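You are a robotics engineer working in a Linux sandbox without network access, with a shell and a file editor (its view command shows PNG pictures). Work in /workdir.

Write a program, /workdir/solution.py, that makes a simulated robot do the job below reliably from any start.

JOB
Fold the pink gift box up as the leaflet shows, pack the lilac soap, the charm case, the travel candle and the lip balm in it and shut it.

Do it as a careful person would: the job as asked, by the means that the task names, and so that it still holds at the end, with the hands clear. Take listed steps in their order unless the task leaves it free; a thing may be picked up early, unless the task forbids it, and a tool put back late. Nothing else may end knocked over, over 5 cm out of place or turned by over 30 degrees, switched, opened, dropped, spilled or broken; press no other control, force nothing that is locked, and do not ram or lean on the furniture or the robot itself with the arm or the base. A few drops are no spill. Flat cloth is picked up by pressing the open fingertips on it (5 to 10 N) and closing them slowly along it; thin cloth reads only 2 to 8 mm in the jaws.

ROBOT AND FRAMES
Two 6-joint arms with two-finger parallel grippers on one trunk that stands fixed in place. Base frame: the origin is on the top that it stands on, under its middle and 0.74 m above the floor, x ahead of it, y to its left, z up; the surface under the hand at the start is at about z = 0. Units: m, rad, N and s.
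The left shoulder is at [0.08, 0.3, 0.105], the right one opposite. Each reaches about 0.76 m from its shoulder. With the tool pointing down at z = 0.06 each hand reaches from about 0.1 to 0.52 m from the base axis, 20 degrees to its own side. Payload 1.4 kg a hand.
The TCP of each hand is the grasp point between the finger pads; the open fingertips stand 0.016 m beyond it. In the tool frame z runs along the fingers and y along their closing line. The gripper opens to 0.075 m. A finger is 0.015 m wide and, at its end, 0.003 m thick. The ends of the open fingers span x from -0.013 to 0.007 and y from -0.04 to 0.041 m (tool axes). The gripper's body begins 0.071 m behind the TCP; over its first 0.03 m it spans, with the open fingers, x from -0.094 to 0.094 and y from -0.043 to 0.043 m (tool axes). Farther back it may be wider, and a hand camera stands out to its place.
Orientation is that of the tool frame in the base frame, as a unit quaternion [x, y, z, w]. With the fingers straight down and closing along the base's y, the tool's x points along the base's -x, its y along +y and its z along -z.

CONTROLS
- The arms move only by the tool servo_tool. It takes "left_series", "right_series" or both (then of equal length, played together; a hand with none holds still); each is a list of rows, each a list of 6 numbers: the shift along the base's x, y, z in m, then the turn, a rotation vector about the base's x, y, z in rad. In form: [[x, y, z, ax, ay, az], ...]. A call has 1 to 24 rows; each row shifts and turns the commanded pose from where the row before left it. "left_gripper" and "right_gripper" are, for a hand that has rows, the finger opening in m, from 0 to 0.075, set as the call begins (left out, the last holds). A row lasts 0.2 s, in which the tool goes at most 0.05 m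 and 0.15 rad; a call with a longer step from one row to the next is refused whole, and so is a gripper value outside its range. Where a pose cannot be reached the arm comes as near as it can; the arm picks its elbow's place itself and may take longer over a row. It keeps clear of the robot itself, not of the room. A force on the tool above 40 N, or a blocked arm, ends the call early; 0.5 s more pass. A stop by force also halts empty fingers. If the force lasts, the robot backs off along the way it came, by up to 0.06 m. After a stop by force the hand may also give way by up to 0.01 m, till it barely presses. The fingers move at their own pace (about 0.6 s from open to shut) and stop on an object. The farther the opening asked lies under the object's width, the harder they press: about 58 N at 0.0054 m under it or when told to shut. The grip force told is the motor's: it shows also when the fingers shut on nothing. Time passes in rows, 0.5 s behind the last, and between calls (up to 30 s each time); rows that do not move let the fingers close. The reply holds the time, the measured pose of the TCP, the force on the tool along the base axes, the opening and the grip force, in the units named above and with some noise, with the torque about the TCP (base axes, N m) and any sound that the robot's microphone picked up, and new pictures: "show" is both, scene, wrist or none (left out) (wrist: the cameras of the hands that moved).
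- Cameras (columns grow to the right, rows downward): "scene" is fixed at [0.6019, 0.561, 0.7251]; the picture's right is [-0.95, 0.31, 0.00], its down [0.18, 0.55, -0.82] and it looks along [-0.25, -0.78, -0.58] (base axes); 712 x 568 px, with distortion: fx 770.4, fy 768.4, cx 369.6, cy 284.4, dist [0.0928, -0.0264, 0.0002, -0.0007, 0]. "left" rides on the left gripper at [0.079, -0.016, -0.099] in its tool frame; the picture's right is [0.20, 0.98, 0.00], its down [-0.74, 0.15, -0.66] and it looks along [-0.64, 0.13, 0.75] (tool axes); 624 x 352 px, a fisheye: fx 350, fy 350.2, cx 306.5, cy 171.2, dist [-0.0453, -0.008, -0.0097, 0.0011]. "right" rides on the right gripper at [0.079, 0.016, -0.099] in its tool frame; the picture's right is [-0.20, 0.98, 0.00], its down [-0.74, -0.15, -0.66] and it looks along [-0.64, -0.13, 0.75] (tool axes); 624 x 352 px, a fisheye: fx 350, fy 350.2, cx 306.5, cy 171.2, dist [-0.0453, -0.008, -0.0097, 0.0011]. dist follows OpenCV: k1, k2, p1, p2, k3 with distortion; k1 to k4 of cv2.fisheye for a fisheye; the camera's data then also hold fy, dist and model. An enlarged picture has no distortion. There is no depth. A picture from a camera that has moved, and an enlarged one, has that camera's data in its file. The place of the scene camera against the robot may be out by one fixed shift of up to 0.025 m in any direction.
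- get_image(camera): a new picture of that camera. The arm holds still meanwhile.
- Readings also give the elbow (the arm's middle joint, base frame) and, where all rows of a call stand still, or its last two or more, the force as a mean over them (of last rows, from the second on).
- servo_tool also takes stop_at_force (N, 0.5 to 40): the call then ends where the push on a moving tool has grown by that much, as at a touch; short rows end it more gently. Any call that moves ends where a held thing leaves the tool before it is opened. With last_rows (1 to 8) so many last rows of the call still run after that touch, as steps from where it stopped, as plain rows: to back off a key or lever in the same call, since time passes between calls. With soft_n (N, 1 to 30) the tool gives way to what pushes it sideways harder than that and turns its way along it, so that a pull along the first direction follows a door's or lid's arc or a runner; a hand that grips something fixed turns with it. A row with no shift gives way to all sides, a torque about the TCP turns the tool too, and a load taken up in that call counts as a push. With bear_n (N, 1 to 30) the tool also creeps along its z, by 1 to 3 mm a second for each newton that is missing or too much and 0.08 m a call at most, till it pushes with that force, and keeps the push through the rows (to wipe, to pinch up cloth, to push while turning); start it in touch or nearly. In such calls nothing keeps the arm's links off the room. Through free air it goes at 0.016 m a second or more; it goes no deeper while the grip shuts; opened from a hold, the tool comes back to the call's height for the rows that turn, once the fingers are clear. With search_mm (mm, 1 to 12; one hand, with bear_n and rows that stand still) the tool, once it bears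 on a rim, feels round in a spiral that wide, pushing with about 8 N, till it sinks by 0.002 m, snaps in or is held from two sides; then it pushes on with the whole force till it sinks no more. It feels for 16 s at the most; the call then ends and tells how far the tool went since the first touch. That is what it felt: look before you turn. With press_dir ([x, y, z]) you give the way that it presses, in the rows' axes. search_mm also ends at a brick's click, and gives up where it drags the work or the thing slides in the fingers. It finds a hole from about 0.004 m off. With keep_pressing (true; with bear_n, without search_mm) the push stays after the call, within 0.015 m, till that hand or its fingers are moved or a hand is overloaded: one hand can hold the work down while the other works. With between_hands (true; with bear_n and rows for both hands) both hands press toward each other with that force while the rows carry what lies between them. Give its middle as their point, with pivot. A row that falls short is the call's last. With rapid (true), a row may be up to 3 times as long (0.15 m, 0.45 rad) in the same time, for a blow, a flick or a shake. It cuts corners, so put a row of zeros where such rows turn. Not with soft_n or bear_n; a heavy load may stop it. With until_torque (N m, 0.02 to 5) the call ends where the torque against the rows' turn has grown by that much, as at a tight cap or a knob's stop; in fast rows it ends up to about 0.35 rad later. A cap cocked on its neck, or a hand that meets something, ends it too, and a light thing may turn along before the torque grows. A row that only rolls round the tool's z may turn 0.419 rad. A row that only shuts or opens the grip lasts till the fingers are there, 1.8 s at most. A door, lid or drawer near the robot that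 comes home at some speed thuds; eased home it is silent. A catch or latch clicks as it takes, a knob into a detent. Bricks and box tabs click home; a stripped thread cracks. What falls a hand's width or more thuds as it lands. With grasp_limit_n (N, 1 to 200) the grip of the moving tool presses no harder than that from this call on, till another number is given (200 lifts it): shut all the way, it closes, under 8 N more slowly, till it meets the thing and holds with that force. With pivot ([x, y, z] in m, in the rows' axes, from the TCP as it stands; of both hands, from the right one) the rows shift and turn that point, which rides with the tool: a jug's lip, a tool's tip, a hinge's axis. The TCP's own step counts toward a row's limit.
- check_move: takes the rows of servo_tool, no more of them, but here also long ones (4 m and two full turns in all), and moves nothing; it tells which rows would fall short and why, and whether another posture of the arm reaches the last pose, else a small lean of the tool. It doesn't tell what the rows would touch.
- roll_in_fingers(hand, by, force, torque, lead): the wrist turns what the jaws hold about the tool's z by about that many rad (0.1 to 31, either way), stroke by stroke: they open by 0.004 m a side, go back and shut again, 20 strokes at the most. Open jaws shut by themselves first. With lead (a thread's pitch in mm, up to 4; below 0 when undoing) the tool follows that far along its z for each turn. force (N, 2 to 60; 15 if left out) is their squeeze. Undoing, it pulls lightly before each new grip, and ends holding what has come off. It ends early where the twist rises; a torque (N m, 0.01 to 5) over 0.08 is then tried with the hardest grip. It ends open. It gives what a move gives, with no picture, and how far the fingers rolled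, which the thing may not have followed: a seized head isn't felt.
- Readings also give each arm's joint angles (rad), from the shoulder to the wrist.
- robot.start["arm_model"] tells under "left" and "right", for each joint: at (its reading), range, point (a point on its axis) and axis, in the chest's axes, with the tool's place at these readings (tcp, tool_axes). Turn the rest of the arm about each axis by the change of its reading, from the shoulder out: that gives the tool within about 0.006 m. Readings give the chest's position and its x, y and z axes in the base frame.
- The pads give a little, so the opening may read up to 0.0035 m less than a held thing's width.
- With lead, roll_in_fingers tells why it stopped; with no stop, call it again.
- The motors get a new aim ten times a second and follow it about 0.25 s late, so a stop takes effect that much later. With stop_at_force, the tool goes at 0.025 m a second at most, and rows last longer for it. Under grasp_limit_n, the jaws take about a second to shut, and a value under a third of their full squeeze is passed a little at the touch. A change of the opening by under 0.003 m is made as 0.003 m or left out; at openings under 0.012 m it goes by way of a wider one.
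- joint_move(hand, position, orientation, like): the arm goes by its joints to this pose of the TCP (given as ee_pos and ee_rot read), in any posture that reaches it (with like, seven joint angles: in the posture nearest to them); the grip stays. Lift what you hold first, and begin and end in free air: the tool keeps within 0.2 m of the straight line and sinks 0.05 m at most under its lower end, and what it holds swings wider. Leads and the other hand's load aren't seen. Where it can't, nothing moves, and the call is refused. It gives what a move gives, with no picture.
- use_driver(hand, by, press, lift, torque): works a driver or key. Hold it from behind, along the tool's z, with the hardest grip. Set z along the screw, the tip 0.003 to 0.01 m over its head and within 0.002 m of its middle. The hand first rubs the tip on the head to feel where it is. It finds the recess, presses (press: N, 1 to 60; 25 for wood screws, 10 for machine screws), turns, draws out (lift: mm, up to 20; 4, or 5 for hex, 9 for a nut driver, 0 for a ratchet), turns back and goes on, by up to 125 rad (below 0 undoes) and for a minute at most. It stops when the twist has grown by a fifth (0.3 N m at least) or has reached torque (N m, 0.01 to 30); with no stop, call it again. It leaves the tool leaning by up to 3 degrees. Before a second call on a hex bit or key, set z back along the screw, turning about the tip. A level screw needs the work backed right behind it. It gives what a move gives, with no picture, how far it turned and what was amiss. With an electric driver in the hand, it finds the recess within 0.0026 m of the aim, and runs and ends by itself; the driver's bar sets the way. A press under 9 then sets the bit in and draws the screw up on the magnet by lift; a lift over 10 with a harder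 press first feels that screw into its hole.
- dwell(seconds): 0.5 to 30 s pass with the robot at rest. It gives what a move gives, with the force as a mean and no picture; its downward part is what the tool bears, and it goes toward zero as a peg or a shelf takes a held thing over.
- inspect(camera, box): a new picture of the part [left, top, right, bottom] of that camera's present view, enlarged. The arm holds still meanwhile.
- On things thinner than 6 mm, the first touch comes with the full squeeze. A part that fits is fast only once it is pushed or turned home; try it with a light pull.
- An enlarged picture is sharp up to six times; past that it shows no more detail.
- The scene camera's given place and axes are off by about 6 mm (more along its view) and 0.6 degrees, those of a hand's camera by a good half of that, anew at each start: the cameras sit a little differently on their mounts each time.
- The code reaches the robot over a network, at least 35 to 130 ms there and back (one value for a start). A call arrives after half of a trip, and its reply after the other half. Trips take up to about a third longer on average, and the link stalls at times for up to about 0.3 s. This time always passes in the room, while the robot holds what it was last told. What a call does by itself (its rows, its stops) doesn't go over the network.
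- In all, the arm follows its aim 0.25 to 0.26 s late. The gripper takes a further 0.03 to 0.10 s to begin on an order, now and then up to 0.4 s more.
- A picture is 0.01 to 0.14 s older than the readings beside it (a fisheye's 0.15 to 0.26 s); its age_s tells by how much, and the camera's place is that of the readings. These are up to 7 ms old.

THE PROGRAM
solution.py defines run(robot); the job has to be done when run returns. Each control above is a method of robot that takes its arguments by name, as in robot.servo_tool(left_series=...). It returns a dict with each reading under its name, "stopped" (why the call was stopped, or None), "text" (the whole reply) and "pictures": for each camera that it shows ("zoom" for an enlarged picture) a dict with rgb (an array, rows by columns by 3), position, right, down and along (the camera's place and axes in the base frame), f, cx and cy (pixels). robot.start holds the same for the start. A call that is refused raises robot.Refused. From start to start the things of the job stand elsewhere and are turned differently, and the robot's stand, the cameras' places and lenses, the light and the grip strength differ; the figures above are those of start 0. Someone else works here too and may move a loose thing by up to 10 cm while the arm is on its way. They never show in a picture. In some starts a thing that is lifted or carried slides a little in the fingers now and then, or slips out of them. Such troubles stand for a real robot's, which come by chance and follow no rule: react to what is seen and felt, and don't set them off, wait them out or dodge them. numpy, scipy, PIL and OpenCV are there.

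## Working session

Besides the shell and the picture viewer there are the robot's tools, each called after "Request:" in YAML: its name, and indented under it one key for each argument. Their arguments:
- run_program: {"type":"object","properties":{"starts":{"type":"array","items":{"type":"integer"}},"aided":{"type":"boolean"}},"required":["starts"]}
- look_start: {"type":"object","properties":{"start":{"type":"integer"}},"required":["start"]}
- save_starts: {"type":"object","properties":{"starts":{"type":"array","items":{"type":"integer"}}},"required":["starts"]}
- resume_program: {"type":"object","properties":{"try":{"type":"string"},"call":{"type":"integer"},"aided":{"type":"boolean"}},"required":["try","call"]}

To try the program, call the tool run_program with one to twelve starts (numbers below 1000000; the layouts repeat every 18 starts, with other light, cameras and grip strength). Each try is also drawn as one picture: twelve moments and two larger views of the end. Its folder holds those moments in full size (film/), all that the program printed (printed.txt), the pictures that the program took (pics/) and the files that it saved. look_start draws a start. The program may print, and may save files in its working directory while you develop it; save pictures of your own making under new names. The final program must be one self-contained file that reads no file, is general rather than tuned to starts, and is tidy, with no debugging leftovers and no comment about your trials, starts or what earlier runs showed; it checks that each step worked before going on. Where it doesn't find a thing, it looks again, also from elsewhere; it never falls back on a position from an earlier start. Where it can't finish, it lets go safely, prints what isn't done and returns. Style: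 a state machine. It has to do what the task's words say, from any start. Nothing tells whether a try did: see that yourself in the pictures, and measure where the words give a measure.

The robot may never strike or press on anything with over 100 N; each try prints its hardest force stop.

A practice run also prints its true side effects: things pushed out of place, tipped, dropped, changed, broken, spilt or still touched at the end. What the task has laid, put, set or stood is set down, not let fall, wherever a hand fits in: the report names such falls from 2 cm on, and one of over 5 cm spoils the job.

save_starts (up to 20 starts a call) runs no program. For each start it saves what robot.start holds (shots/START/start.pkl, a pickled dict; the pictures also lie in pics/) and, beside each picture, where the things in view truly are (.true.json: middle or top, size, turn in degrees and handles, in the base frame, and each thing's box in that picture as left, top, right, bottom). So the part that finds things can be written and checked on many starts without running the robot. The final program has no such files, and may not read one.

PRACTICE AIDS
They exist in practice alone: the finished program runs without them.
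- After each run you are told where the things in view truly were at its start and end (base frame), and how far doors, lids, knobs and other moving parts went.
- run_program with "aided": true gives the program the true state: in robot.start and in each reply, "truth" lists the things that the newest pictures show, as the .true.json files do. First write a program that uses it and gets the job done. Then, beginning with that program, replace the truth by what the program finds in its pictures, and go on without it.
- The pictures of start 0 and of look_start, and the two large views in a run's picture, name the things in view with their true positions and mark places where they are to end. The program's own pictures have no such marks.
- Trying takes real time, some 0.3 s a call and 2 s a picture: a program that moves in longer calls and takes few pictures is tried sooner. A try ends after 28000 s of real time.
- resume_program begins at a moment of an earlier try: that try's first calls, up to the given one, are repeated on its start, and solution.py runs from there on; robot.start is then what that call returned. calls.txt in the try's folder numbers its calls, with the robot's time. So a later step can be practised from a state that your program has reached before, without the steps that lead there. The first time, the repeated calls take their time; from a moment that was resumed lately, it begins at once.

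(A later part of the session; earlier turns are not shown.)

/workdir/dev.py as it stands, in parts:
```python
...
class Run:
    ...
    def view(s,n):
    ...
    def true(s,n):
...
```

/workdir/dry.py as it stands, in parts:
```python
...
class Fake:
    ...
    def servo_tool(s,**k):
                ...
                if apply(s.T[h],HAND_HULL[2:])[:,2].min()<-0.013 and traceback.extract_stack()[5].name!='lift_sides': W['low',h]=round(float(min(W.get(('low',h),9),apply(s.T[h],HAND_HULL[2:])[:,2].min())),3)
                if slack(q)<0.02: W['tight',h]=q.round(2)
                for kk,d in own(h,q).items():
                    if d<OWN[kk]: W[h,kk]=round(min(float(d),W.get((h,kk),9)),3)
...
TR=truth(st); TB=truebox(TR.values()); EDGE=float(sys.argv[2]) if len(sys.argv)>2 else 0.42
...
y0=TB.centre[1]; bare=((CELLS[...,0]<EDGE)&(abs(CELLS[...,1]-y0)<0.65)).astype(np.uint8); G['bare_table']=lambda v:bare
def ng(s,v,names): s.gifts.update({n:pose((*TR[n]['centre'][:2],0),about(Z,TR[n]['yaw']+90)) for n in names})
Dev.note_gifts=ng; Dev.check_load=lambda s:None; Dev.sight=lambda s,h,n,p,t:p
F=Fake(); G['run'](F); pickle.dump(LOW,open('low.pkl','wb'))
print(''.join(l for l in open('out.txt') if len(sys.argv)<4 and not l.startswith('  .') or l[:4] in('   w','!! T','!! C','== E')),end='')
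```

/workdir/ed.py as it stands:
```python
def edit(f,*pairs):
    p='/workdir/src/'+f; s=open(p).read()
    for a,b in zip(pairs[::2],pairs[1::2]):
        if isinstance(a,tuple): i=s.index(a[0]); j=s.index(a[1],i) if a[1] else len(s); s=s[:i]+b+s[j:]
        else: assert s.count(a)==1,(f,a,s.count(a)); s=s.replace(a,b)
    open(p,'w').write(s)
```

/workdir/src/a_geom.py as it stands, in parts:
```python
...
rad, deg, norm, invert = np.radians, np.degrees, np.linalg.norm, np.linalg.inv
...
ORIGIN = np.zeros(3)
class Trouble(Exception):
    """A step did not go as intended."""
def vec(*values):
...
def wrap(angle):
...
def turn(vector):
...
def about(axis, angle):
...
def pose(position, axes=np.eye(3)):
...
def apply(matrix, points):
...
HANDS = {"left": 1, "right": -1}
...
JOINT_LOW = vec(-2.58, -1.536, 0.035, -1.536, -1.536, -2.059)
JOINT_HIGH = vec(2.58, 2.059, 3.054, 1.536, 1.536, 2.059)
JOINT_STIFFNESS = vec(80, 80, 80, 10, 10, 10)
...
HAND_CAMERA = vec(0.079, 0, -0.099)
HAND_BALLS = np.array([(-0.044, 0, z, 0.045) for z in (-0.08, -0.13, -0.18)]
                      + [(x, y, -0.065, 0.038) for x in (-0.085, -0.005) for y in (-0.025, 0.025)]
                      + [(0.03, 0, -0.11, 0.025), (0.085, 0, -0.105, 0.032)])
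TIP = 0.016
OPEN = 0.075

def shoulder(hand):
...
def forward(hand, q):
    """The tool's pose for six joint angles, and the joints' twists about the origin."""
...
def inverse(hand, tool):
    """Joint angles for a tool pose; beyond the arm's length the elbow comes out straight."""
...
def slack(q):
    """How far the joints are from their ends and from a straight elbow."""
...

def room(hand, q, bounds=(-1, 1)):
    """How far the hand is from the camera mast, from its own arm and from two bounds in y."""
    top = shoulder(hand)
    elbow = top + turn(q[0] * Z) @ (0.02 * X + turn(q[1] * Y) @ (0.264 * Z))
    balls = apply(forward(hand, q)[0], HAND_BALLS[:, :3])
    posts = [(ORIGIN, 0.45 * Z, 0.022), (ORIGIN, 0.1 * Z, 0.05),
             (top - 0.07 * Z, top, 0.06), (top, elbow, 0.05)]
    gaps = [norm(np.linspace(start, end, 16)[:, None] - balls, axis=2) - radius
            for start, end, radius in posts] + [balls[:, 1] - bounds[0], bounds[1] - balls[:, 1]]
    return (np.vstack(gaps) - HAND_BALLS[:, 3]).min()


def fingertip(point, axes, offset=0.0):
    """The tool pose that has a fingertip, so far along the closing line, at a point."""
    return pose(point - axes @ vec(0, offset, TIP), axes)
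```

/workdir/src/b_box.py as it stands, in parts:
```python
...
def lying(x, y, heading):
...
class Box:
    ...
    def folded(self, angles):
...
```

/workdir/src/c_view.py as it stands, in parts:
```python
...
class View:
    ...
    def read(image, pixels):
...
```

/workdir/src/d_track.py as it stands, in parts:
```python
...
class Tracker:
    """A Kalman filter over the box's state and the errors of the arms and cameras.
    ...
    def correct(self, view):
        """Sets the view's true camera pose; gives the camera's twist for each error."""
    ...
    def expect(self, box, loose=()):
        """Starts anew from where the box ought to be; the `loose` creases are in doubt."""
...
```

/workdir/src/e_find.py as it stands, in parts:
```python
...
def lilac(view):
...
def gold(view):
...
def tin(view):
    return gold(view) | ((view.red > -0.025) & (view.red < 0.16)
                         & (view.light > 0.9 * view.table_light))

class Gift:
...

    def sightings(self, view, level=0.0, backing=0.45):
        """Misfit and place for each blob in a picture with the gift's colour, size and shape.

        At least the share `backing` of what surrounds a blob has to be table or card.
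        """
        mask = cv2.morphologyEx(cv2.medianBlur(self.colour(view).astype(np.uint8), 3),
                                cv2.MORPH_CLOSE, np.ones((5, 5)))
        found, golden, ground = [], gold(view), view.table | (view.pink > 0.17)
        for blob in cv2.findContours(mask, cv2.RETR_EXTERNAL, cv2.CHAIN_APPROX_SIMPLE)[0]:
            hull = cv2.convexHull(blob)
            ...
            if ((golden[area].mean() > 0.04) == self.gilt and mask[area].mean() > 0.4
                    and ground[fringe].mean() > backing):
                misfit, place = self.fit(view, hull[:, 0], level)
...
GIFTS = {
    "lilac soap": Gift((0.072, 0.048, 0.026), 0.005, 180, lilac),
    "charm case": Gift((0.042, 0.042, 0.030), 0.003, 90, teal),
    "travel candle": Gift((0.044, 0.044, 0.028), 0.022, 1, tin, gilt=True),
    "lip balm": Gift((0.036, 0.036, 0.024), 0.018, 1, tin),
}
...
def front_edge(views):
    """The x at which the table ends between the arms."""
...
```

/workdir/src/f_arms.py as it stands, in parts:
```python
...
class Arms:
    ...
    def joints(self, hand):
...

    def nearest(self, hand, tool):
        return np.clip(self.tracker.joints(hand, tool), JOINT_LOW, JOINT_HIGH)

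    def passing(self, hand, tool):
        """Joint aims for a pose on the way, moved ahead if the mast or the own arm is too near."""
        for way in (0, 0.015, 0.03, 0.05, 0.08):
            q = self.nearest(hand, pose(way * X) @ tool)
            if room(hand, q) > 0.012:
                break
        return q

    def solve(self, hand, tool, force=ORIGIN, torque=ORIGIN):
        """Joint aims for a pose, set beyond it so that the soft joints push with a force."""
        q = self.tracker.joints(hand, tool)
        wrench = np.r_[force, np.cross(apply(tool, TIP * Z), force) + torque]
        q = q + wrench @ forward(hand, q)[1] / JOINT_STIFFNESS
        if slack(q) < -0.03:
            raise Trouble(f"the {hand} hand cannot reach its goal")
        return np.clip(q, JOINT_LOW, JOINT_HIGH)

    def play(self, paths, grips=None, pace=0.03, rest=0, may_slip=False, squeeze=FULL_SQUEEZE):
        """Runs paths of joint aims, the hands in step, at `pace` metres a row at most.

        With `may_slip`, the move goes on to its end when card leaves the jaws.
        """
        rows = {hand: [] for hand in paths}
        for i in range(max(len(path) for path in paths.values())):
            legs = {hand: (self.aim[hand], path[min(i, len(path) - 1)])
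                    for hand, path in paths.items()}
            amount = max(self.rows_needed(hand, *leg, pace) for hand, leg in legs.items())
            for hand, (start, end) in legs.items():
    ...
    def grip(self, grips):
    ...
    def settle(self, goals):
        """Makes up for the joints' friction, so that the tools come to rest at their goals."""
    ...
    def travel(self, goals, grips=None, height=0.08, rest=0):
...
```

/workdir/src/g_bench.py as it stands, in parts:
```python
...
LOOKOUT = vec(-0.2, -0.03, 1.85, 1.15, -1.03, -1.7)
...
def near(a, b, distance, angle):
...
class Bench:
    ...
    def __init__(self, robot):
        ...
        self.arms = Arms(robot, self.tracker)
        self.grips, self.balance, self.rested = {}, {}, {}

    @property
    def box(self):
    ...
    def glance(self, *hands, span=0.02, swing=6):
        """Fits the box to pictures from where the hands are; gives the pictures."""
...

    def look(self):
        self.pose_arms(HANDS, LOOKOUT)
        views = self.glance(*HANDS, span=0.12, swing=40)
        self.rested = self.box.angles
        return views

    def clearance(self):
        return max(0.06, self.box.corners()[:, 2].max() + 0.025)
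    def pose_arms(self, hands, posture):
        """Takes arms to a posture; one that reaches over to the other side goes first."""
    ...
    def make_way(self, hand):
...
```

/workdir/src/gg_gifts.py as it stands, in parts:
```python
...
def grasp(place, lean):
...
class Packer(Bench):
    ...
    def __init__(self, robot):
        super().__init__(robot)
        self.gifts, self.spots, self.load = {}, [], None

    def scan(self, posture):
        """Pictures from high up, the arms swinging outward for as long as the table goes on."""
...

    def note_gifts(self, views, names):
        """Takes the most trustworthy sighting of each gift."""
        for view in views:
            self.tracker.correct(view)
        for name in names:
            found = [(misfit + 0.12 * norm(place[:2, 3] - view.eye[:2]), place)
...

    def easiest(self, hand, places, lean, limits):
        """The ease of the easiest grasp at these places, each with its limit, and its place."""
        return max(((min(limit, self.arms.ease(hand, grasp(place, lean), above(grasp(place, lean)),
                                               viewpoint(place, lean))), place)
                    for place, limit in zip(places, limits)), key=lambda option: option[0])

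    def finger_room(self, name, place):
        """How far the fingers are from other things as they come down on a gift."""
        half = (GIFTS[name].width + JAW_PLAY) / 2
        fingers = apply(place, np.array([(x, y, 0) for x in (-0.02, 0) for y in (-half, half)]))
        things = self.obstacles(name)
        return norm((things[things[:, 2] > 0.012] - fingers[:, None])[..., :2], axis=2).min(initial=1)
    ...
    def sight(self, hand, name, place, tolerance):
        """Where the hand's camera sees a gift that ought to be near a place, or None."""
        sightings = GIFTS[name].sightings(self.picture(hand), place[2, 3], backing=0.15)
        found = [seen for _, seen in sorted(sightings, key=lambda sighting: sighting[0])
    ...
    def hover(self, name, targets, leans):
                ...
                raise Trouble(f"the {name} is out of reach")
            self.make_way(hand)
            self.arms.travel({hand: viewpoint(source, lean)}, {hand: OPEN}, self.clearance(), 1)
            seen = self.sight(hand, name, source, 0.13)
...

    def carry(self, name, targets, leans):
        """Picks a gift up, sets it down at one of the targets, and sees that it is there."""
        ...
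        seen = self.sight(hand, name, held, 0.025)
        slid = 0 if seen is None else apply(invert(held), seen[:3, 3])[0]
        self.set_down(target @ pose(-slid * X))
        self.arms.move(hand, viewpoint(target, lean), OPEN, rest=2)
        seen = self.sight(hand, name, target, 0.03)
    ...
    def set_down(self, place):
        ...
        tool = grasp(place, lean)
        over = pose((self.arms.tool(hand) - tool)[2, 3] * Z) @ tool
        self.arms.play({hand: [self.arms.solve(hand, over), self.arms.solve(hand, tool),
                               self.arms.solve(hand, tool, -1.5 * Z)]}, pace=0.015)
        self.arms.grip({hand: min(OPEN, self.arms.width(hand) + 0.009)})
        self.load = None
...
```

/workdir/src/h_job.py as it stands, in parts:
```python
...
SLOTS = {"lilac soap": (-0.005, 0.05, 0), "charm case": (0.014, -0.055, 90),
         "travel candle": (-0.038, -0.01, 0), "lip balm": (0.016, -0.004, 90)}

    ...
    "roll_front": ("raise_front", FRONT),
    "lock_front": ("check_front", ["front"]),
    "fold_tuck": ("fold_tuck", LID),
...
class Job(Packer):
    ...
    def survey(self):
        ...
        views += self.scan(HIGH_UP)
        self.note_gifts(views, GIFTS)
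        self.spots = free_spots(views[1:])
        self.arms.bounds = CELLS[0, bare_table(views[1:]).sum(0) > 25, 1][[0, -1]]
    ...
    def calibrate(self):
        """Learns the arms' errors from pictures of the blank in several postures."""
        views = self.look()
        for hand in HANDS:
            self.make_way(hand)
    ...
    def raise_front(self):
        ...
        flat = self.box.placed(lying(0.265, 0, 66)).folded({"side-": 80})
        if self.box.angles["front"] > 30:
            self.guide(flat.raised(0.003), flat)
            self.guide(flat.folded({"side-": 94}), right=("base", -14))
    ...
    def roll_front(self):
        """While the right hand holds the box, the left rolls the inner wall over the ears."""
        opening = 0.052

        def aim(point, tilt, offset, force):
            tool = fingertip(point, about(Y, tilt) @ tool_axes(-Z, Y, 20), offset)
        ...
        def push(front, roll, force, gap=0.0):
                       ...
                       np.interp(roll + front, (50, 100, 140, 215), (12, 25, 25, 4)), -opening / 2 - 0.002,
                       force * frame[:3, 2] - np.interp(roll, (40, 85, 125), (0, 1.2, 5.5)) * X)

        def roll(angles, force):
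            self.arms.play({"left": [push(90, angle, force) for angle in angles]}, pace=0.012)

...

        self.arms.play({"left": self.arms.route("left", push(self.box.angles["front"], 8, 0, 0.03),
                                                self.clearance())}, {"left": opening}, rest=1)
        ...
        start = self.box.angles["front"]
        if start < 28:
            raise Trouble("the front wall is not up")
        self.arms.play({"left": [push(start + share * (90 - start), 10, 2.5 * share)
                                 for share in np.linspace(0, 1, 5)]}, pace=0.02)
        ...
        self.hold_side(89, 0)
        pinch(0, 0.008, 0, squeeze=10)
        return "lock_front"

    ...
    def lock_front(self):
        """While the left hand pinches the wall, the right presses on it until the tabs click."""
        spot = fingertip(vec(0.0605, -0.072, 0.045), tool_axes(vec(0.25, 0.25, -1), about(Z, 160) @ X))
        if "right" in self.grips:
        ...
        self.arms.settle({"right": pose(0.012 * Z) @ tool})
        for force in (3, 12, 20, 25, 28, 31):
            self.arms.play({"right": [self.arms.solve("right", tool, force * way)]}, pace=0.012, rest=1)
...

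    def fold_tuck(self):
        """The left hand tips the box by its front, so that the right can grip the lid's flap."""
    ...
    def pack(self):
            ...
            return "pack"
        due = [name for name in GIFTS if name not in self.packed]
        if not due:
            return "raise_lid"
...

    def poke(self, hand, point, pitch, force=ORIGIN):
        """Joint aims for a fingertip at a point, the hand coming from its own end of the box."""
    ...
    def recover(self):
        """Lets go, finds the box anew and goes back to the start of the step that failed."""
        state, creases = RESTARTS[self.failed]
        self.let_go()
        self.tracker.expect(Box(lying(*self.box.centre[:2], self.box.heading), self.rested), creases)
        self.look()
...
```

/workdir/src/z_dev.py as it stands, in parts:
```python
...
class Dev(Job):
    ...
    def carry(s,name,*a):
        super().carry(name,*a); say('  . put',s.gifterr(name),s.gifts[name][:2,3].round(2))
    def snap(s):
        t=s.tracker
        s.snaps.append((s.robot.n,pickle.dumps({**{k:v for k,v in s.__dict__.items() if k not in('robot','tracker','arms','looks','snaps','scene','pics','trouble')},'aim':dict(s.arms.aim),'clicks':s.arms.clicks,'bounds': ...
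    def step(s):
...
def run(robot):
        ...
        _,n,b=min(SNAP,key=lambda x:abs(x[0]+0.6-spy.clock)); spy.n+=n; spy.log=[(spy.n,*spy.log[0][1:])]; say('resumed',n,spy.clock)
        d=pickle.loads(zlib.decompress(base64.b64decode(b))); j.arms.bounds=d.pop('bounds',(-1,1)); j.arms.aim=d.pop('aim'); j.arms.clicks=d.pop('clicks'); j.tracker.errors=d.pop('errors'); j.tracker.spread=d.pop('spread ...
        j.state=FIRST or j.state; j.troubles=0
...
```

```bash
cd /workdir && cat > tmp/u8.py <<'E'
__name__='x'; exec(open('/workdir/tmp/u7.py').read())
from scipy.optimize import least_squares
FREE=FREE[::2]; ALL=np.r_[HIT,FREE]; Q=np.array([inverse('left',T) for T in ALL]); nh=len(HIT)
R1=np.array([turn(q[0]*Z) for q in Q]); UP=np.einsum('nij,nj->ni',R1,np.c_[np.sin(Q[:,1]),0*Q[:,1],np.cos(Q[:,1])]); top=shoulder('left'); J2=top+0.02*R1[:,:,0]
def seg(B,a,b):
    a=np.broadcast_to(a,(len(B),3))[:,None]; b=np.broadcast_to(b,(len(B),3))[:,None]; d=b-a
    t=np.clip(np.sum((B-a)*d,2)/np.sum(d*d,2),0,1); return norm(B-a-t[...,None]*d,axis=2)
def balls(p): 
    s=p[8:24].reshape(-1,4); return np.r_[s,s*(1,-1,1,1),p[24:].reshape(-1,4)]
def model(p,full=False):
    b=balls(p); B=np.einsum('nij,kj->nki',ALL[:,:3,:3],b[:,:3])+ALL[:,None,:3,3]
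    g=np.stack([seg(B,vec(p[5],0,0),vec(p[6],0,.45))-p[0],seg(B,ORIGIN,vec(0,0,p[7]))-p[1],seg(B,top-.1*Z,top)-p[2],seg(B,J2,J2+.264*UP)-p[3],norm(B-J2[:,None],axis=2)-p[4]],1)-b[:,3]
    return g if full else g.min((1,2))
p0=np.r_[.01,.03,.06,.05,.06,0,0,.05, -.085,.025,-.065,.038, -.005,.025,-.065,.038, -.044,.005,-.12,.045, 0,.04,0,.015, -.044,0,-.18,.045, .03,0,-.11,.025, .085,-.016,-.105,.032]
def res(p):
    m=model(p); return np.r_[m[:nh],np.minimum(m[nh:],0),0.15*(p-p0)]
best=min((least_squares(res,p0+np.random.default_rng(i).normal(0,.004,len(p0))*(i>0),loss='soft_l1',f_scale=.005) for i in range(4)),key=lambda s:s.cost); p=best.x
m=model(p); print(np.percentile(m[:nh],[0,5,25,50,75,95,100]),np.percentile(m[nh:],[0,1,5])); print(p[:8]); print(balls(p))
g=model(p,1)[:nh]; print(Counter(tuple(map(int,np.unravel_index(x.argmin(),x.shape))) for x in g))
E
python3 tmp/u8.py
```

```text
[-0.024 -0.009 -0.003  0.001  0.006  0.022  0.039] [-0.014 -0.007 -0.001]
[ 0.014  0.048  0.03   0.045  0.051  0.036 -0.121  0.045]
[[-0.08   0.051 -0.035  0.008]
 [-0.023  0.073 -0.087  0.018]
 [-0.062  0.03  -0.101  0.048]
 [-0.001  0.027 -0.031  0.032]
 [-0.08  -0.051 -0.035  0.008]
 [-0.023 -0.073 -0.087  0.018]
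 [-0.062 -0.03  -0.101  0.048]
 [-0.001 -0.027 -0.031  0.032]
 [-0.045 -0.001 -0.18   0.045]
 [ 0.027  0.004 -0.108  0.03 ]
 [ 0.076 -0.012 -0.111  0.026]]
Counter({(4, 1): 47, (1, 7): 44, (4, 3): 31, (4, 10): 31, (4, 5): 29, (3, 10): 23, (0, 6): 19, (4, 7): 19, (0, 2): 17, (1, 4): 17, (0, 4): 12, (1, 0): 10, (4, 2): 10, (0, 5): 9, (4, 6): 8, (0, 10): 7, (4, 0): 6, (0, 0): 5, (1, 5): 5, (3, 1): 5, (3, 5): 4, (1, 6): 4, (0, 7): 4, (4, 4): 3, (1, 3): 3, (1, 2): 3, (4, 9): 2, (1, 10): 2})
```

```bash
cd /workdir && cat > tmp/u9.py <<'E'
__name__='x'; exec(open('/workdir/tmp/u7.py').read())
from scipy.optimize import least_squares
FREE=FREE[::2]; ALL=np.r_[HIT,FREE]; Q=np.array([inverse('left',T) for T in ALL]); nh=len(HIT)
R1=np.array([turn(q[0]*Z) for q in Q]); UP=np.einsum('nij,nj->ni',R1,np.c_[np.sin(Q[:,1]),0*Q[:,1],np.cos(Q[:,1])]); top=shoulder('left'); J2=top+0.02*R1[:,:,0]
def seg(B,a,b):
    a=np.broadcast_to(a,(len(B),3))[:,None]; b=np.broadcast_to(b,(len(B),3))[:,None]; d=b-a
    t=np.clip(np.sum((B-a)*d,2)/np.sum(d*d,2),0,1); return norm(B-a-t[...,None]*d,axis=2)
def model(p,full=False):
    b=p[10:].reshape(-1,4); B=np.einsum('nij,kj->nki',ALL[:,:3,:3],b[:,:3])+ALL[:,None,:3,3]
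    g=np.stack([seg(B,vec(p[5],0,0),vec(p[6],0,.45))-p[0],seg(B,ORIGIN,vec(0,0,p[7]))-p[1],seg(B,vec(p[9],p[8],0),vec(p[9],.4,0))-p[2],seg(B,J2,J2+.264*UP)-p[3],norm(B-J2[:,None],axis=2)-p[4]],1)-b[:,3]
    return g if full else g.min((1,2))
p0=np.r_[.014,.045,.03,.045,.05,.03,-.12,.045,.22,.06, -.07,.025,-.075,.04, -.07,-.025,-.075,.04, -.01,.03,-.07,.03, -.01,-.03,-.07,.03, -.044,0,-.12,.045, 0,.04,0,.015, 0,-.04,0,.015, -.044,0,-.18,.045, .03,0,-.11,.028, .078,-.014,-.108,.028]
def res(p):
    m=model(p); return np.r_[m[:nh],np.minimum(m[nh:],0),0.15*(p-p0)]
best=min((least_squares(res,p0+np.random.default_rng(i).normal(0,.004,len(p0))*(i>0),loss='soft_l1',f_scale=.008) for i in range(4)),key=lambda s:s.cost); p=best.x
m=model(p); print(np.percentile(m[:nh],[0,5,25,50,75,95,100]),np.percentile(m[nh:],[0,1,5])); print(p[:10]); print(p[10:].reshape(-1,4))
g=model(p,1)[:nh]; print(Counter(int(np.unravel_index(x.argmin(),x.shape)[0]) for x in g))
for i in np.argsort(-m[:nh])[:8]: T=HIT[i]; print('%.3f'%m[i],T[:3,3],'cam',apply(T,vec(.079,-.016,-.099)),'wr',apply(T,vec(-.044,0,-.1663)),inverse('left',T).round(1))
E
python3 tmp/u9.py
```

```text
[-0.014 -0.007 -0.002  0.001  0.004  0.009  0.023] [-0.011 -0.005  0.   ]
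[ 0.013  0.051  0.062  0.038  0.039  0.047 -0.159  0.018  0.239  0.056]
[[-0.079  0.054 -0.091  0.035]
 [-0.071 -0.041 -0.065  0.036]
 [-0.032  0.021 -0.08   0.067]
 [-0.003 -0.057 -0.063  0.023]
 [-0.044 -0.    -0.12   0.045]
 [ 0.003  0.043  0.022  0.002]
 [-0.004 -0.035  0.01   0.016]
 [-0.054 -0.013 -0.16   0.058]
 [ 0.045 -0.01  -0.118  0.03 ]
 [ 0.084 -0.018 -0.109  0.025]]
Counter({2: 127, 0: 112, 4: 74, 1: 38, 3: 28})
0.023 [0.043 0.126 0.064] cam [0.072 0.202 0.163] wr [0.02  0.089 0.231] [-1.8 -0.2  2.2  1.1  0.   0.4]
0.022 [0.129 0.138 0.07 ] cam [0.148 0.166 0.193] wr [0.031 0.087 0.202] [-1.7 -0.1  2.3  1.2  0.4  0.9]
0.014 [0.069 0.137 0.05 ] cam [-0.055  0.157  0.075] wr [-0.001  0.158  0.206] [-2.  -0.4  2.5  1.2  0.7 -1.7]
0.013 [0.051 0.164 0.075] cam [-0.026  0.226  0.155] wr [0.057 0.157 0.247] [-1.6 -0.6  2.4  1.1  0.1 -0.7]
0.012 [0.096 0.196 0.104] cam [0.016 0.183 0.203] wr [0.14  0.194 0.27 ] [-0.9 -0.6  2.3  1.4  0.  -0.9]
0.012 [0.133 0.143 0.015] cam [0.231 0.159 0.095] wr [0.124 0.144 0.187] [-1.2 -0.3  2.5  1.  -0.2  2. ]
0.012 [0.063 0.139 0.064] cam [0.039 0.115 0.187] wr [0.169 0.171 0.196] [-0.9 -0.3  2.5  1.1 -0.4 -1.1]
0.011 [0.047 0.15  0.073] cam [-0.075  0.181  0.098] wr [-0.021  0.177  0.229] [-2.2 -0.4  2.4  1.3  0.7 -1.8]
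```

```bash
cd /workdir && sed -e 's/b=p\[10:\].reshape(-1,4); B=/b=balls(p); B=/' -e '/^p0=/,$d' tmp/u9.py > tmp/v1.py && cat >> tmp/v1.py <<'E'
def balls(p):
    s=p[10:22].reshape(-1,4); c=np.insert(p[22:].reshape(-1,3),1,0,1); return np.r_[s,s*(1,-1,1,1),c]
p0=np.r_[.013,.05,.06,.04,.04,.045,-.16,.02,.24,.06, -.075,.045,-.08,.035, -.005,.05,-.068,.028, 0,.038,0.008,.012, -.036,-.085,.058, -.05,-.165,.058, .04,-.115,.03, .083,-.109,.028]
def res(p):
    m=model(p); return np.r_[m[:nh],np.minimum(m[nh:],0),0.2*(p-p0)]
p=min((least_squares(res,p0+np.random.default_rng(i).normal(0,.003,len(p0))*(i>0),loss='soft_l1',f_scale=.01) for i in range(3)),key=lambda s:s.cost).x
m=model(p); print(np.percentile(m[:nh],[0,5,25,50,75,95,100]),np.percentile(m[nh:],[0,1,5])); print(p[:10]); print(balls(p)[3:])
E
python3 tmp/v1.py; python3 - <<'E'
import sys; sys.path.insert(0,'/workdir')
from util import truth
for s in range(18):
    T=truth(s); print(s,[(n[:5],t['centre'][:2],t['yaw']) for n,t in T.items() if n in('lilac soap','charm case','travel candle','lip balm') and t['centre'][0]<0.125],[ (t['centre'][:2],t['yaw']) for n,t in T.items() if n=='leaflet'])
E
```

```text
[-0.034 -0.007 -0.003  0.001  0.004  0.01   0.028] [-0.02  -0.005 -0.001]
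[ 0.017  0.057  0.061  0.04   0.04   0.042 -0.167  0.006  0.237  0.059]
[[-0.076 -0.048 -0.06   0.028]
 [ 0.002 -0.049 -0.051  0.024]
 [-0.005 -0.04   0.019  0.007]
 [-0.039  0.    -0.098  0.072]
 [-0.052  0.    -0.164  0.06 ]
 [ 0.04   0.    -0.115  0.03 ]
 [ 0.071  0.    -0.114  0.04 ]]
0 [('trave', [0.12, -0.053], -34.0)] []
1 [('lilac', [0.024, -0.542], -10.0)] []
2 [] [([0.5, -0.023], -141.0)]
3 [] []
4 [('charm', [0.037, -0.109], -102.0)] []
5 [('charm', [0.014, 0.126], 166.0)] []
6 [('trave', [0.1, -0.069], -115.0)] []
7 [('lilac', [0.115, -0.592], -172.0)] []
8 [('trave', [0.04, -0.126], 0.0)] []
9 [('lilac', [0.025, -0.494], -44.0)] []
10 [('lilac', [0.015, -0.502], 179.0), ('lip b', [0.087, 0.093], 171.0)] []
11 [('lip b', [0.063, 0.548], 109.0)] []
12 [('lilac', [0.115, 0.023], -32.0), ('lip b', [0.104, 0.553], -48.0)] []
13 [] []
14 [('charm', [0.029, -0.485], -70.0)] []
15 [] []
16 [] []
17 [] []
```

```bash
cd /workdir
python3 - <<'E'
from ed import edit
edit('a_geom.py',
("HAND_BALLS =","TIP = 0.016"),'''HAND_BALLS = np.array(
    [(-0.039, 0, -0.098, 0.072), (-0.052, 0, -0.164, 0.06), (0.071, 0, -0.114, 0.04)]
    + [(x, s * y, z, radius) for s in (1, -1) for x, y, z, radius in (
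        (-0.076, 0.048, -0.06, 0.028), (0.002, 0.049, -0.051, 0.024), (0, 0.04, 0.016, 0.008))])
''',
("def room(","def fingertip"),'''def room(hand, q, bounds=(-1, 1)):
    """How far the hand is from the camera mast, from its own arm and from two bounds in y."""
    foot = shoulder(hand) * (1, 1, 0)
    top = shoulder(hand) + turn(q[0] * Z) @ (0.02 * X)
    elbow = top + turn(q[0] * Z) @ turn(q[1] * Y) @ (0.264 * Z)
    balls = apply(forward(hand, q)[0], HAND_BALLS[:, :3])
    posts = [(0.042 * X, vec(-0.167, 0, 0.45), 0.017), (ORIGIN, 0.006 * Z, 0.057),
             (foot - 0.063 * Y, foot + 0.063 * Y, 0.061), (top, elbow, 0.04)]
    gaps = [norm(np.linspace(start, end, 16)[:, None] - balls, axis=2) - radius
            for start, end, radius in posts] + [balls[:, 1] - bounds[0], bounds[1] - balls[:, 1]]
    return (np.vstack(gaps) - HAND_BALLS[:, 3]).min()


''')
E
python3 tmp/u7.py | head -2; cat > tmp/v2.py <<'E'
exec(open('/workdir/dev.py').read())
for h,x,y,yaw,per in (('left',.014,.126,166,90),('right',.04,-.126,0,15),('right',.037,-.109,-102,90),('left',.087,.093,0,15),('left',.115,.023,-32+90,180),('right',.015,-.502,179+90,180),('right',.025,-.494,-44+90,180),('right',.029,-.485,-70,90),('right',.024,-.542,80,180)):
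    o=[]
    for a in range(0,360,per):
        for lean in (-40,*ANY_LEAN,55):
            P=pose((x,y,0),about(Z,yaw+a)); Q=[inverse(h,T) for T in (grasp(P,lean),above(grasp(P,lean)),viewpoint(P,lean))]
            sl=min(map(slack,Q)); rm=[round(room(h,q)*1e3) for q in Q]
            if sl>0: o.append((min(rm),rm,round(float(sl),2),int(wrap(yaw+a)),lean,round(float((apply(viewpoint(P,lean),HAND_BALLS[:,:3])[:,0]-HAND_BALLS[:,3]).min()),2)))
    print(h[0],x,y,[k[1:] for k in sorted(o)[::-1][:4]])
E
python3 tmp/v2.py
```

```text
379 [-0.033 -0.005 -0.002  0.001  0.005  0.007  0.01   0.03 ]
3234 [-0.03  -0.007 -0.001  0.002  0.011  0.026]
l 0.014 0.126 [([13, 34, 34], 0.05, -14, 26, -0.02), ([13, 34, 32], 0.3, 166, -25, -0.03), ([12, 34, 34], 0.34, 166, -12, -0.07), ([12, 34, 32], 0.3, -14, 12, -0.06)]
r 0.04 -0.126 [([15, 35, 27], 0.36, -135, 0, -0.06), ([15, 30, 26], 0.42, -45, 12, -0.05), ([14, 36, 22], 0.39, -135, 12, -0.09), ([13, 28, 24], 0.42, -120, 12, -0.06)]
r 0.037 -0.109 [([18, 36, 28], 0.31, 168, 0, -0.09), ([17, 35, 34], 0.38, 168, -12, -0.05), ([14, 33, 16], 0.05, 168, 12, -0.12), ([14, 23, 34], 0.3, -12, 26, 0.0)]
l 0.087 0.093 [([37, 55, 55], 0.39, -165, -12, 0.0), ([37, 52, 41], 0.38, -180, 0, -0.04), ([36, 51, 49], 0.36, -180, -12, 0.0), ([35, 55, 54], 0.36, -165, -25, 0.05)]
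l 0.115 0.023 [([25, 42, 49], 0.01, -122, -25, 0.07), ([24, 41, 83], 0.58, 58, 40, 0.07), ([24, 41, 47], 0.11, -122, -40, 0.08), ([23, 40, 68], 0.42, 58, 55, 0.09)]
r 0.015 -0.502 [([58, 49, 52], 0.06, 89, -25, -0.06), ([52, 50, 48], 0.25, 89, -12, -0.06), ([38, 44, 34], 0.4, 89, 0, -0.06), ([17, 31, 12], 0.52, 89, 12, -0.06)]
r 0.025 -0.494 [([51, 58, 56], 0.27, 46, -12, -0.1), ([50, 56, 59], 0.12, 46, -25, -0.13), ([47, 54, 49], 0.39, 46, 0, -0.08), ([33, 46, 38], 0.47, 46, 12, -0.06)]
r 0.029 -0.485 [([39, 48, 47], 0.27, 110, -12, -0.04), ([37, 49, 52], 0.12, 110, -25, -0.03), ([35, 44, 37], 0.38, 110, 0, -0.05), ([27, 45, 37], 0.37, 20, 0, -0.07)]
r 0.024 -0.542 [([75, 66, 65], 0.21, 80, -12, -0.07), ([67, 66, 57], 0.4, 80, 0, -0.06), ([48, 57, 36], 0.57, 80, 12, -0.06), ([13, 35, -1], 0.54, 80, 26, -0.05)]
```

```bash
cd /workdir && python3 - <<'E'
from ed import edit
edit('a_geom.py',
'''    """How far the hand is from the camera mast, from its own arm and from two bounds in y."""
''','''    """How far the hand is from the mast, its own arm, what stands behind, and two bounds in y."""
''',
'''            for start, end, radius in posts] + [balls[:, 1] - bounds[0], bounds[1] - balls[:, 1]]
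''','''            for start, end, radius in posts]
    gaps += [balls @ vec(0.87, 0, 0.5) + 0.035, balls[:, 1] - bounds[0], bounds[1] - balls[:, 1]]
''')
edit('f_arms.py',
("    def nearest(","    def play("),'''    def nearest(self, hand, tool):
        """Joint aims for a pose; where the wrist is at its end, the tool leans to get there."""
        ideal = self.tracker.joints(hand, tool)
        q = np.clip(ideal, JOINT_LOW, JOINT_HIGH)
        for _ in range(2 * np.any(q[3:] != ideal[3:])):
            spins = forward(hand, q)[1][:, :3]
            slope = spins[:3] + np.cross(spins[3:].T, tool[:3, 3]).T
            miss = (tool - self.tracker.tool(hand, q))[:3, 3]
            q[:3] += np.linalg.solve(slope.T @ slope + 0.003 * np.eye(3), slope.T @ miss)
        return np.clip(q, JOINT_LOW, JOINT_HIGH)

    def passing(self, hand, tool):
        """Joint aims for a pose on the way, moved aside if the mast or the own arm is too near."""
        def spare(tool):
            return room(hand, self.nearest(hand, tool))

        for _ in range(5):
            if spare(tool) < 0.025:
                tool = max((pose(0.012 * way) @ tool for way in (ORIGIN, X, Y, -Y, Z)), key=spare)
        return self.nearest(hand, tool)

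    def solve(self, hand, tool, force=ORIGIN, torque=ORIGIN):
        """Joint aims for a pose, set beyond it so that the soft joints push with a force."""
        if slack(self.tracker.joints(hand, tool)) < -0.12:
            raise Trouble(f"the {hand} hand cannot reach its goal")
        q = self.nearest(hand, tool)
        wrench = np.r_[force, np.cross(apply(tool, TIP * Z), force) + torque]
        return np.clip(q + wrench @ forward(hand, q)[1] / JOINT_STIFFNESS, JOINT_LOW, JOINT_HIGH)

''')
edit('e_find.py',
'''    return gold(view) | ((view.red > -0.025) & (view.red < 0.16)
''','''    return gold(view) | ((view.red > -0.025) & (view.red < 0.16) & (view.blue < 0.1)
''',
'''        found, golden, ground = [], gold(view), view.table | (view.pink > 0.17)
''','''        if self.colour is tin:
            mask[lilac(view)] = 0
        found, golden, ground = [], gold(view), view.table | (view.pink > 0.17)
''')
edit('gg_gifts.py',
"        self.gifts, self.spots, self.load = {}, [], None\n","        self.gifts, self.spots, self.load = {}, [], None\n        self.attempt, self.misses = [], []\n",
("    def easiest(","    def finger_room"),'''    def easiest(self, hand, places, lean, limits):
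        """The ease of the easiest grasp at these places, each with its limit, and its place."""
        def ease(place, limit):
            tool = grasp(place, lean)
            return (min(limit, self.arms.ease(hand, tool, above(tool), viewpoint(place, lean)))
                    * 0.4 ** sum(near(tool, miss, 0.02, 10) for miss in self.misses))

        return max(((ease(place, limit), place) for place, limit in zip(places, limits)),
                   key=lambda option: option[0])

''',
'''            self.make_way(hand)
            self.arms.travel({hand: viewpoint''','''            self.attempt = [grasp(source, lean)]
            self.make_way(hand)
            self.arms.travel({hand: viewpoint''',
("        over = pose((self.arms.tool(hand) - tool)","        self.arms.grip({hand: min(OPEN"),'''        over, low = pose((self.arms.tool(hand) - tool)[2, 3] * Z) @ tool, pose(0.008 * Z) @ tool
        self.arms.play({hand: [self.arms.solve(hand, over), self.arms.solve(hand, low)]}, pace=0.015)
        self.arms.settle({hand: low})
        self.arms.play({hand: [self.arms.aim[hand] + self.arms.solve(hand, tool, -3 * Z)
                               - self.arms.solve(hand, low)]}, pace=0.012)
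''',
'''        slid = 0 if seen is None else apply(invert(held), seen[:3, 3])[0]
        self.set_down(target @ pose(-slid * X))
''','''        slid = 0 if seen is None else apply(invert(held), seen[:3, 3])[0] - 0.004
        self.set_down(target @ pose(-slid * X))
''')
edit('h_job.py',
'''        if self.box.angles["front"] > 30:
            self.guide(flat.raised''','''        if sum(self.box.angles[name] for name in FRONT) > 35:
            self.guide(flat.raised''',
'''        opening = 0.052

''','''        rolled = np.clip(self.box.angles["top"] + self.box.angles["inner"], 10, 110)
        opening = 0.052 if rolled < 70 else 0.04

''',
'''                       force * frame[:3, 2] - np.interp(roll, (40, 85, 125), (0, 1.2, 5.5)) * X)
''','''                       force * frame[:3, 2]
                       - min(force, np.interp(roll, (40, 85, 125), (0, 1.2, 5.5))) * X)
''',
'''[push(90, angle, force) for angle in angles]}, pace=0.012)''','''[push(90, max(angle, rolled), force) for angle in angles]},
                           pace=0.012)''',
'''push(self.box.angles["front"], 8, 0, 0.03)''','''push(self.box.angles["front"], rolled, 0, 0.03)''',
"        if start < 28:\n","        if start + rolled < 38:\n",
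"(90 - start), 10, 2.5 * share)","(90 - start), rolled, 2.5 * share)",
"        pinch(0, 0.008, 0, squeeze=10)\n","        pinch(0, 0.008, 0, squeeze=3)\n",
"vec(0.0605, -0.072, 0.045)","vec(0.0585, -0.072, 0.045)",
("        for force in (3, 12, 20, 25, 28, 31):","    def fold_tuck"),'''        for force in (3, 12, 20, 25):
            self.arms.play({"right": [self.arms.solve("right", tool, force * way)]}, pace=0.012, rest=1)
        # The pads hold the inner wall back, so they let go of it while it is being pressed.
        self.arms.play({"left": [self.arms.joints("left")]}, {"left": 0.0135}, rest=4, may_slip=True)
        if not self.arms.clicks:
            self.arms.grip({"left": 0})
        self.arms.play({"right": [self.arms.solve("right", tool)]}, may_slip=True)
        self.rise("right")
        if not self.arms.clicks and self.visits["lock_front"] % 4:
            self.arms.play({"left": [self.arms.aim["left"]]}, {"left": 0}, may_slip=True, squeeze=3)
            return "lock_front"
        self.release("left", 0.03 if self.arms.clicks else 0.05)
        self.tracker.expect(self.box.folded(LOCKED), [] if self.arms.clicks else FRONT)
        self.look()
        return "check_front"

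    def check_front(self):
        if self.box.angles["front"] < 78 or not self.arms.clicks:
            self.arms.clicks = 0
            return "raise_front"
        self.tracker.locked = {**LOCKED, "front": 89.3}
        return "fold_tuck"

''',
'''"lock_front": ("check_front", ["front"]),''','''"lock_front": ("check_front", FRONT),''',
'''        state, creases = RESTARTS[self.failed]
''','''        state, creases = RESTARTS[self.failed]
        self.misses, self.attempt = self.misses + self.attempt, []
''')
edit('z_dev.py',"'clicks':s.arms.clicks,","'clicks':s.arms.clicks,'locked':t.locked,'squeeze':dict(s.arms.squeeze),",
"j.arms.clicks=d.pop('clicks');","j.arms.clicks=d.pop('clicks'); j.tracker.locked=d.pop('locked',{**LOCKED,'front':89.3} if j.arms.clicks else {}); j.arms.squeeze=d.pop('squeeze',dict.fromkeys(HANDS,0));")
E
cat > tmp/v3.py <<'E'
exec(open('/workdir/dev.py').read())
for r in ('066_start0','066_start6','066_start7'):
    R=Run(r); tr=[e[0] for e in R.L['log'] if e[1]=='inspect'][0]
    for n in [n for n in R.byn if tr-2<=n<tr+18]:
        v=R.view(n)
        if v.name=='scene': continue
        print(r[-1],n,v.name[0],*[name[:3]+str([(round(float(m),2),*np.round((p[:2,3]-v.T[name]['centre'][:2])*1e3).astype(int).tolist()) for m,p in g.sightings(v,0.003,0.1)]) for name,g in GIFTS.items()])
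E
python3 tmp/v3.py
```

```text
0 443 r lil[] cha[(0.05, 9, 0)] tra[(0.05, 14, 0)] lip[(0.02, 14, 0)]
0 449 l lil[] cha[(0.02, 8, -1)] tra[(0.04, 7, -1)] lip[(0.02, 7, -2)]
0 450 r lil[(0.02, 10, -3)] cha[(0.01, 9, -3)] tra[(0.05, 9, 0)] lip[(0.02, 8, -1)]
0 452 l lil[(0.02, 10, 2)] cha[(0.04, 10, 1)] tra[(0.04, 9, 2)] lip[(0.02, 9, 1)]
0 454 l lil[(0.02, 11, 6)] cha[(0.03, 8, 5)] tra[(0.09, 9, 6)] lip[(0.11, -34, -22), (0.02, 9, 2)]
0 456 r lil[] cha[] tra[(0.07, 9, -1)] lip[(0.09, -33, -20)]
0 458 r lil[] cha[] tra[(0.1, 11, -5)] lip[]
0 460 r lil[] cha[] tra[] lip[]
0 462 r lil[] cha[] tra[] lip[]
6 443 r lil[(0.04, 9, -1)] cha[(0.04, 8, -2)] tra[(0.06, 12, -2)] lip[(0.01, 13, -2)]
6 449 l lil[] cha[(0.03, 8, -4)] tra[(0.05, 7, -3)] lip[(0.01, 7, -4)]
6 450 r lil[(0.01, 10, -5)] cha[(0.01, 9, -5)] tra[(0.04, 8, -3)] lip[(0.02, 8, -3)]
6 452 l lil[(0.01, 10, 1)] cha[(0.06, 11, -1)] tra[(0.07, 10, 1)] lip[(0.02, 9, -1)]
6 454 l lil[(0.01, 10, 6)] cha[(0.02, 9, 5)] tra[(0.09, 9, 5)] lip[(0.1, -33, -19), (0.02, 9, 2)]
6 456 r lil[] cha[] tra[(0.05, 8, -4)] lip[(0.08, -33, -19)]
6 458 r lil[] cha[] tra[(0.08, 9, -7)] lip[(0.05, 11, -13)]
6 460 r lil[] cha[] tra[] lip[]
6 462 r lil[] cha[] tra[] lip[]
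7 460 r lil[] cha[(0.06, 1, -2)] tra[(0.08, 3, 0)] lip[(0.02, 7, -2)]
7 466 l lil[] cha[(0.02, 9, -3)] tra[(0.05, 7, -2)] lip[(0.01, 8, -3)]
7 467 r lil[(0.01, 10, -4)] cha[(0.01, 10, -4)] tra[(0.05, 8, -3)] lip[(0.02, 8, -3)]
7 469 l lil[(0.01, 10, -1)] cha[(0.07, 12, -3)] tra[(0.06, 9, -1)] lip[(0.02, 9, -3)]
7 471 l lil[(0.02, 11, 1)] cha[(0.02, 11, -1)] tra[] lip[(0.11, -35, -21), (0.04, 9, -2)]
7 473 r lil[] cha[] tra[(0.06, 10, -3)] lip[]
7 475 r lil[] cha[] tra[] lip[]
7 477 r lil[] cha[] tra[] lip[]
7 479 r lil[] cha[] tra[] lip[]
```

```bash
cd /workdir && python3 - <<'E'
from ed import edit
edit('gg_gifts.py',
("    def note_gifts(","    def easiest("),'''    def note_gifts(self, views, names, in_box=False):
        """Takes the most trustworthy sighting of each gift; one on another gift is its label."""
        for view in views:
            self.tracker.correct(view)
        for name in names:
            others = [place[:3, 3] for other, place in self.gifts.items() if other != name]
            found = [(misfit + 0.12 * norm(place[:2, 3] - view.eye[:2]), place) for view in views
                     for misfit, place in GIFTS[name].sightings(view, CARD * in_box, in_box)
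                     if all(norm(place[:3, 3] - other) > 0.025 for other in others)
                     and (not in_box or norm(place[:3, 3] - self.box.centre) < 0.1)]
            if found:
                self.gifts[name] = min(found, key=lambda f: f[0])[1]

''',
"place[2, 3], backing=0.15)","place[2, 3], crowded=True)")
edit('e_find.py',"level=0.0, backing=0.45):","level=0.0, crowded=False):",
"        At least the share `backing` of what surrounds a blob has to be table or card.\n","        Unless the place is `crowded`, much of what surrounds a blob has to be table or card.\n",
"> backing):","> (0.1 if crowded else 0.45)):")
edit('g_bench.py',"        self.grips, self.balance, self.rested = {}, {}, {}\n","        self.grips, self.balance, self.rested, self.views = {}, {}, {}, []\n",
("    def look(self):","    def clearance"),'''    def look(self):
        """Looks at the box from above with both hands' cameras."""
        self.pose_arms(HANDS, LOOKOUT)
        self.views = self.glance(*HANDS, span=0.12, swing=40)
        self.rested = self.box.angles

''')
edit('h_job.py',"        views = self.look()\n","        self.look()\n",
'''        for view in views:
            self.tracker.correct(view)
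        self.edge = front_edge(views)''','''        for view in self.views:
            self.tracker.correct(view)
        self.edge = front_edge(self.views)''',
"        self.note_gifts(views, GIFTS)\n","        self.gifts = {}\n        self.note_gifts(views, GIFTS)\n",
("        due = [name for name in GIFTS if name not in self.packed]\n        if not due","    def poke("),'''        self.note_gifts(self.views, GIFTS, in_box=True)
        self.seek(GIFTS)
        self.packed = [name for name in GIFTS if self.in_slot(name)]
        due = [name for name in GIFTS if name not in self.packed]
        if not due:
            return "raise_lid"
        targets = turned(self.box.place @ lying(*SLOTS[due[0]]), 180)
        if self.plan(due[0], targets, BOX_LEAN)[0] < 0.02:
            self.park(due[0])
        else:
            self.carry(due[0], targets, BOX_LEAN)
        self.tracker.expect(self.box)
        self.look()
        return "pack"

    def in_slot(self, name):
        play = 1.7 if name in self.packed else 1
        return any(near(self.gifts[name], place, 0.012 * play, 16 * play)
                   for place in turned(self.box.place @ lying(*SLOTS[name]), GIFTS[name].period))

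''',
'"travel candle": (-0.038, -0.01, 0)','"travel candle": (-0.037, -0.012, 0)')
edit('z_dev.py',("    def note_gifts(","    def carry("),'''    def note_gifts(s,views,names,in_box=False):
        super().note_gifts(views,names,in_box); say('  . gifts',*map(s.gifterr,names))
''',"'pics','trouble')","'pics','trouble','views')",
"say('  . put',s.gifterr(name),s.gifts[name][:2,3].round(2))","say('  . put',s.gifterr(name),s.gifts[name][:2,3].round(2),s.robot.true and name in s.robot.T and ((apply(invert(s.robot.true.place),vec(*s.robot.T[name]['centre']))[:2]-SLOTS[name][:2])*1e3).round())")
s=open('dry.py').read()
s=s.replace("def ng(s,v,names): s.gifts.update({n:pose((*TR[n]['centre'][:2],0),about(Z,TR[n]['yaw']+90)) for n in names})","def ng(s,v,names,in_box=False): s.gifts.update({n:pose((*TR[n]['centre'][:2],0),about(Z,TR[n]['yaw']+90)) for n in names if not in_box})")
s=s.replace("F=Fake();","""if 'SEED' in os.environ:
    ti=Tracker.__init__
    def init(s):
        ti(s); g=np.random.default_rng(int(os.environ['SEED']))
        for k in (0,18): s.errors[k:k+6]=rad(g.normal(size=6)*vec(.6,.5,1.2,2.8,1.8,3.2))
    Tracker.__init__=init
F=Fake();""")
open('dry.py','w').write(s)
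E
./mkdev troubles=3; for s in 5 8 12 10; do SEED=$s python3 dry.py $s 0.42 q | grep -v "warn" ; done
```

```text
== END done 346 t725 (322,240,2) h26 
== END done 342 t740 (298,-316,2) h4 
== END done 338 t715 (247,280,2) h26 
== END done 353 t754 (210,-174,2) h-16 
```

```bash
cd /workdir && sed -i 's/^                for kk,d in own(h,q).items():$/                if room(h,q)<0.004: W[h,"room"]=round(min(float(room(h,q)),W.get((h,"room"),9)),3)\n                for kk,d in ():/; s/if slack(q)<0.02: W/if slack(q)<0.001: W/' dry.py && for s in 5 8 12 10 1 16; do echo "# $s"; SEED=$s timeout 90 python3 dry.py $s 0.42 q | cut -c1-170 ; done
```

```text
# 5
== END done 346 t725 (322,240,2) h26 
# 8
   warn ['fold_wing', 'slide_on', 'travel'] {('low', 'left'): -0.017}
   warn ['fold_wing', 'slide_on'] {('low', 'left'): -0.017}
   warn ['raise_lid', 'lead'] {('left', 'room'): 0.002}
== END done 342 t740 (298,-316,2) h4 
# 12
   warn ['raise_lid'] {('low', 'right'): -0.017}
   warn ['raise_lid'] {('low', 'right'): -0.017}
== END done 338 t715 (247,280,2) h26 
# 10
   warn ['pack', 'look', 'pose_arms'] {('tight', 'right'): array([ 1.19,  0.65,  0.93,  1.54,  0.02, -0.41])}
== END done 353 t754 (210,-174,2) h-16 
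# 1
   warn ['fold_side', 'guide'] {('tight', 'left'): array([-0.97,  0.76,  1.39,  1.54,  0.71, -0.94])}
== END done 342 t737 (237,-318,2) h-15 
# 16
   warn ['overhang', 'drag'] {('left', 'room'): -0.003}
   warn ['raise_lid'] {('low', 'right'): -0.013}
== END done 368 t780 (178,80,2) h176 
```

```bash
cd /workdir
mkdir -p old/v4 && cp src/*.py old/v4/
```

```text
(no output)
```

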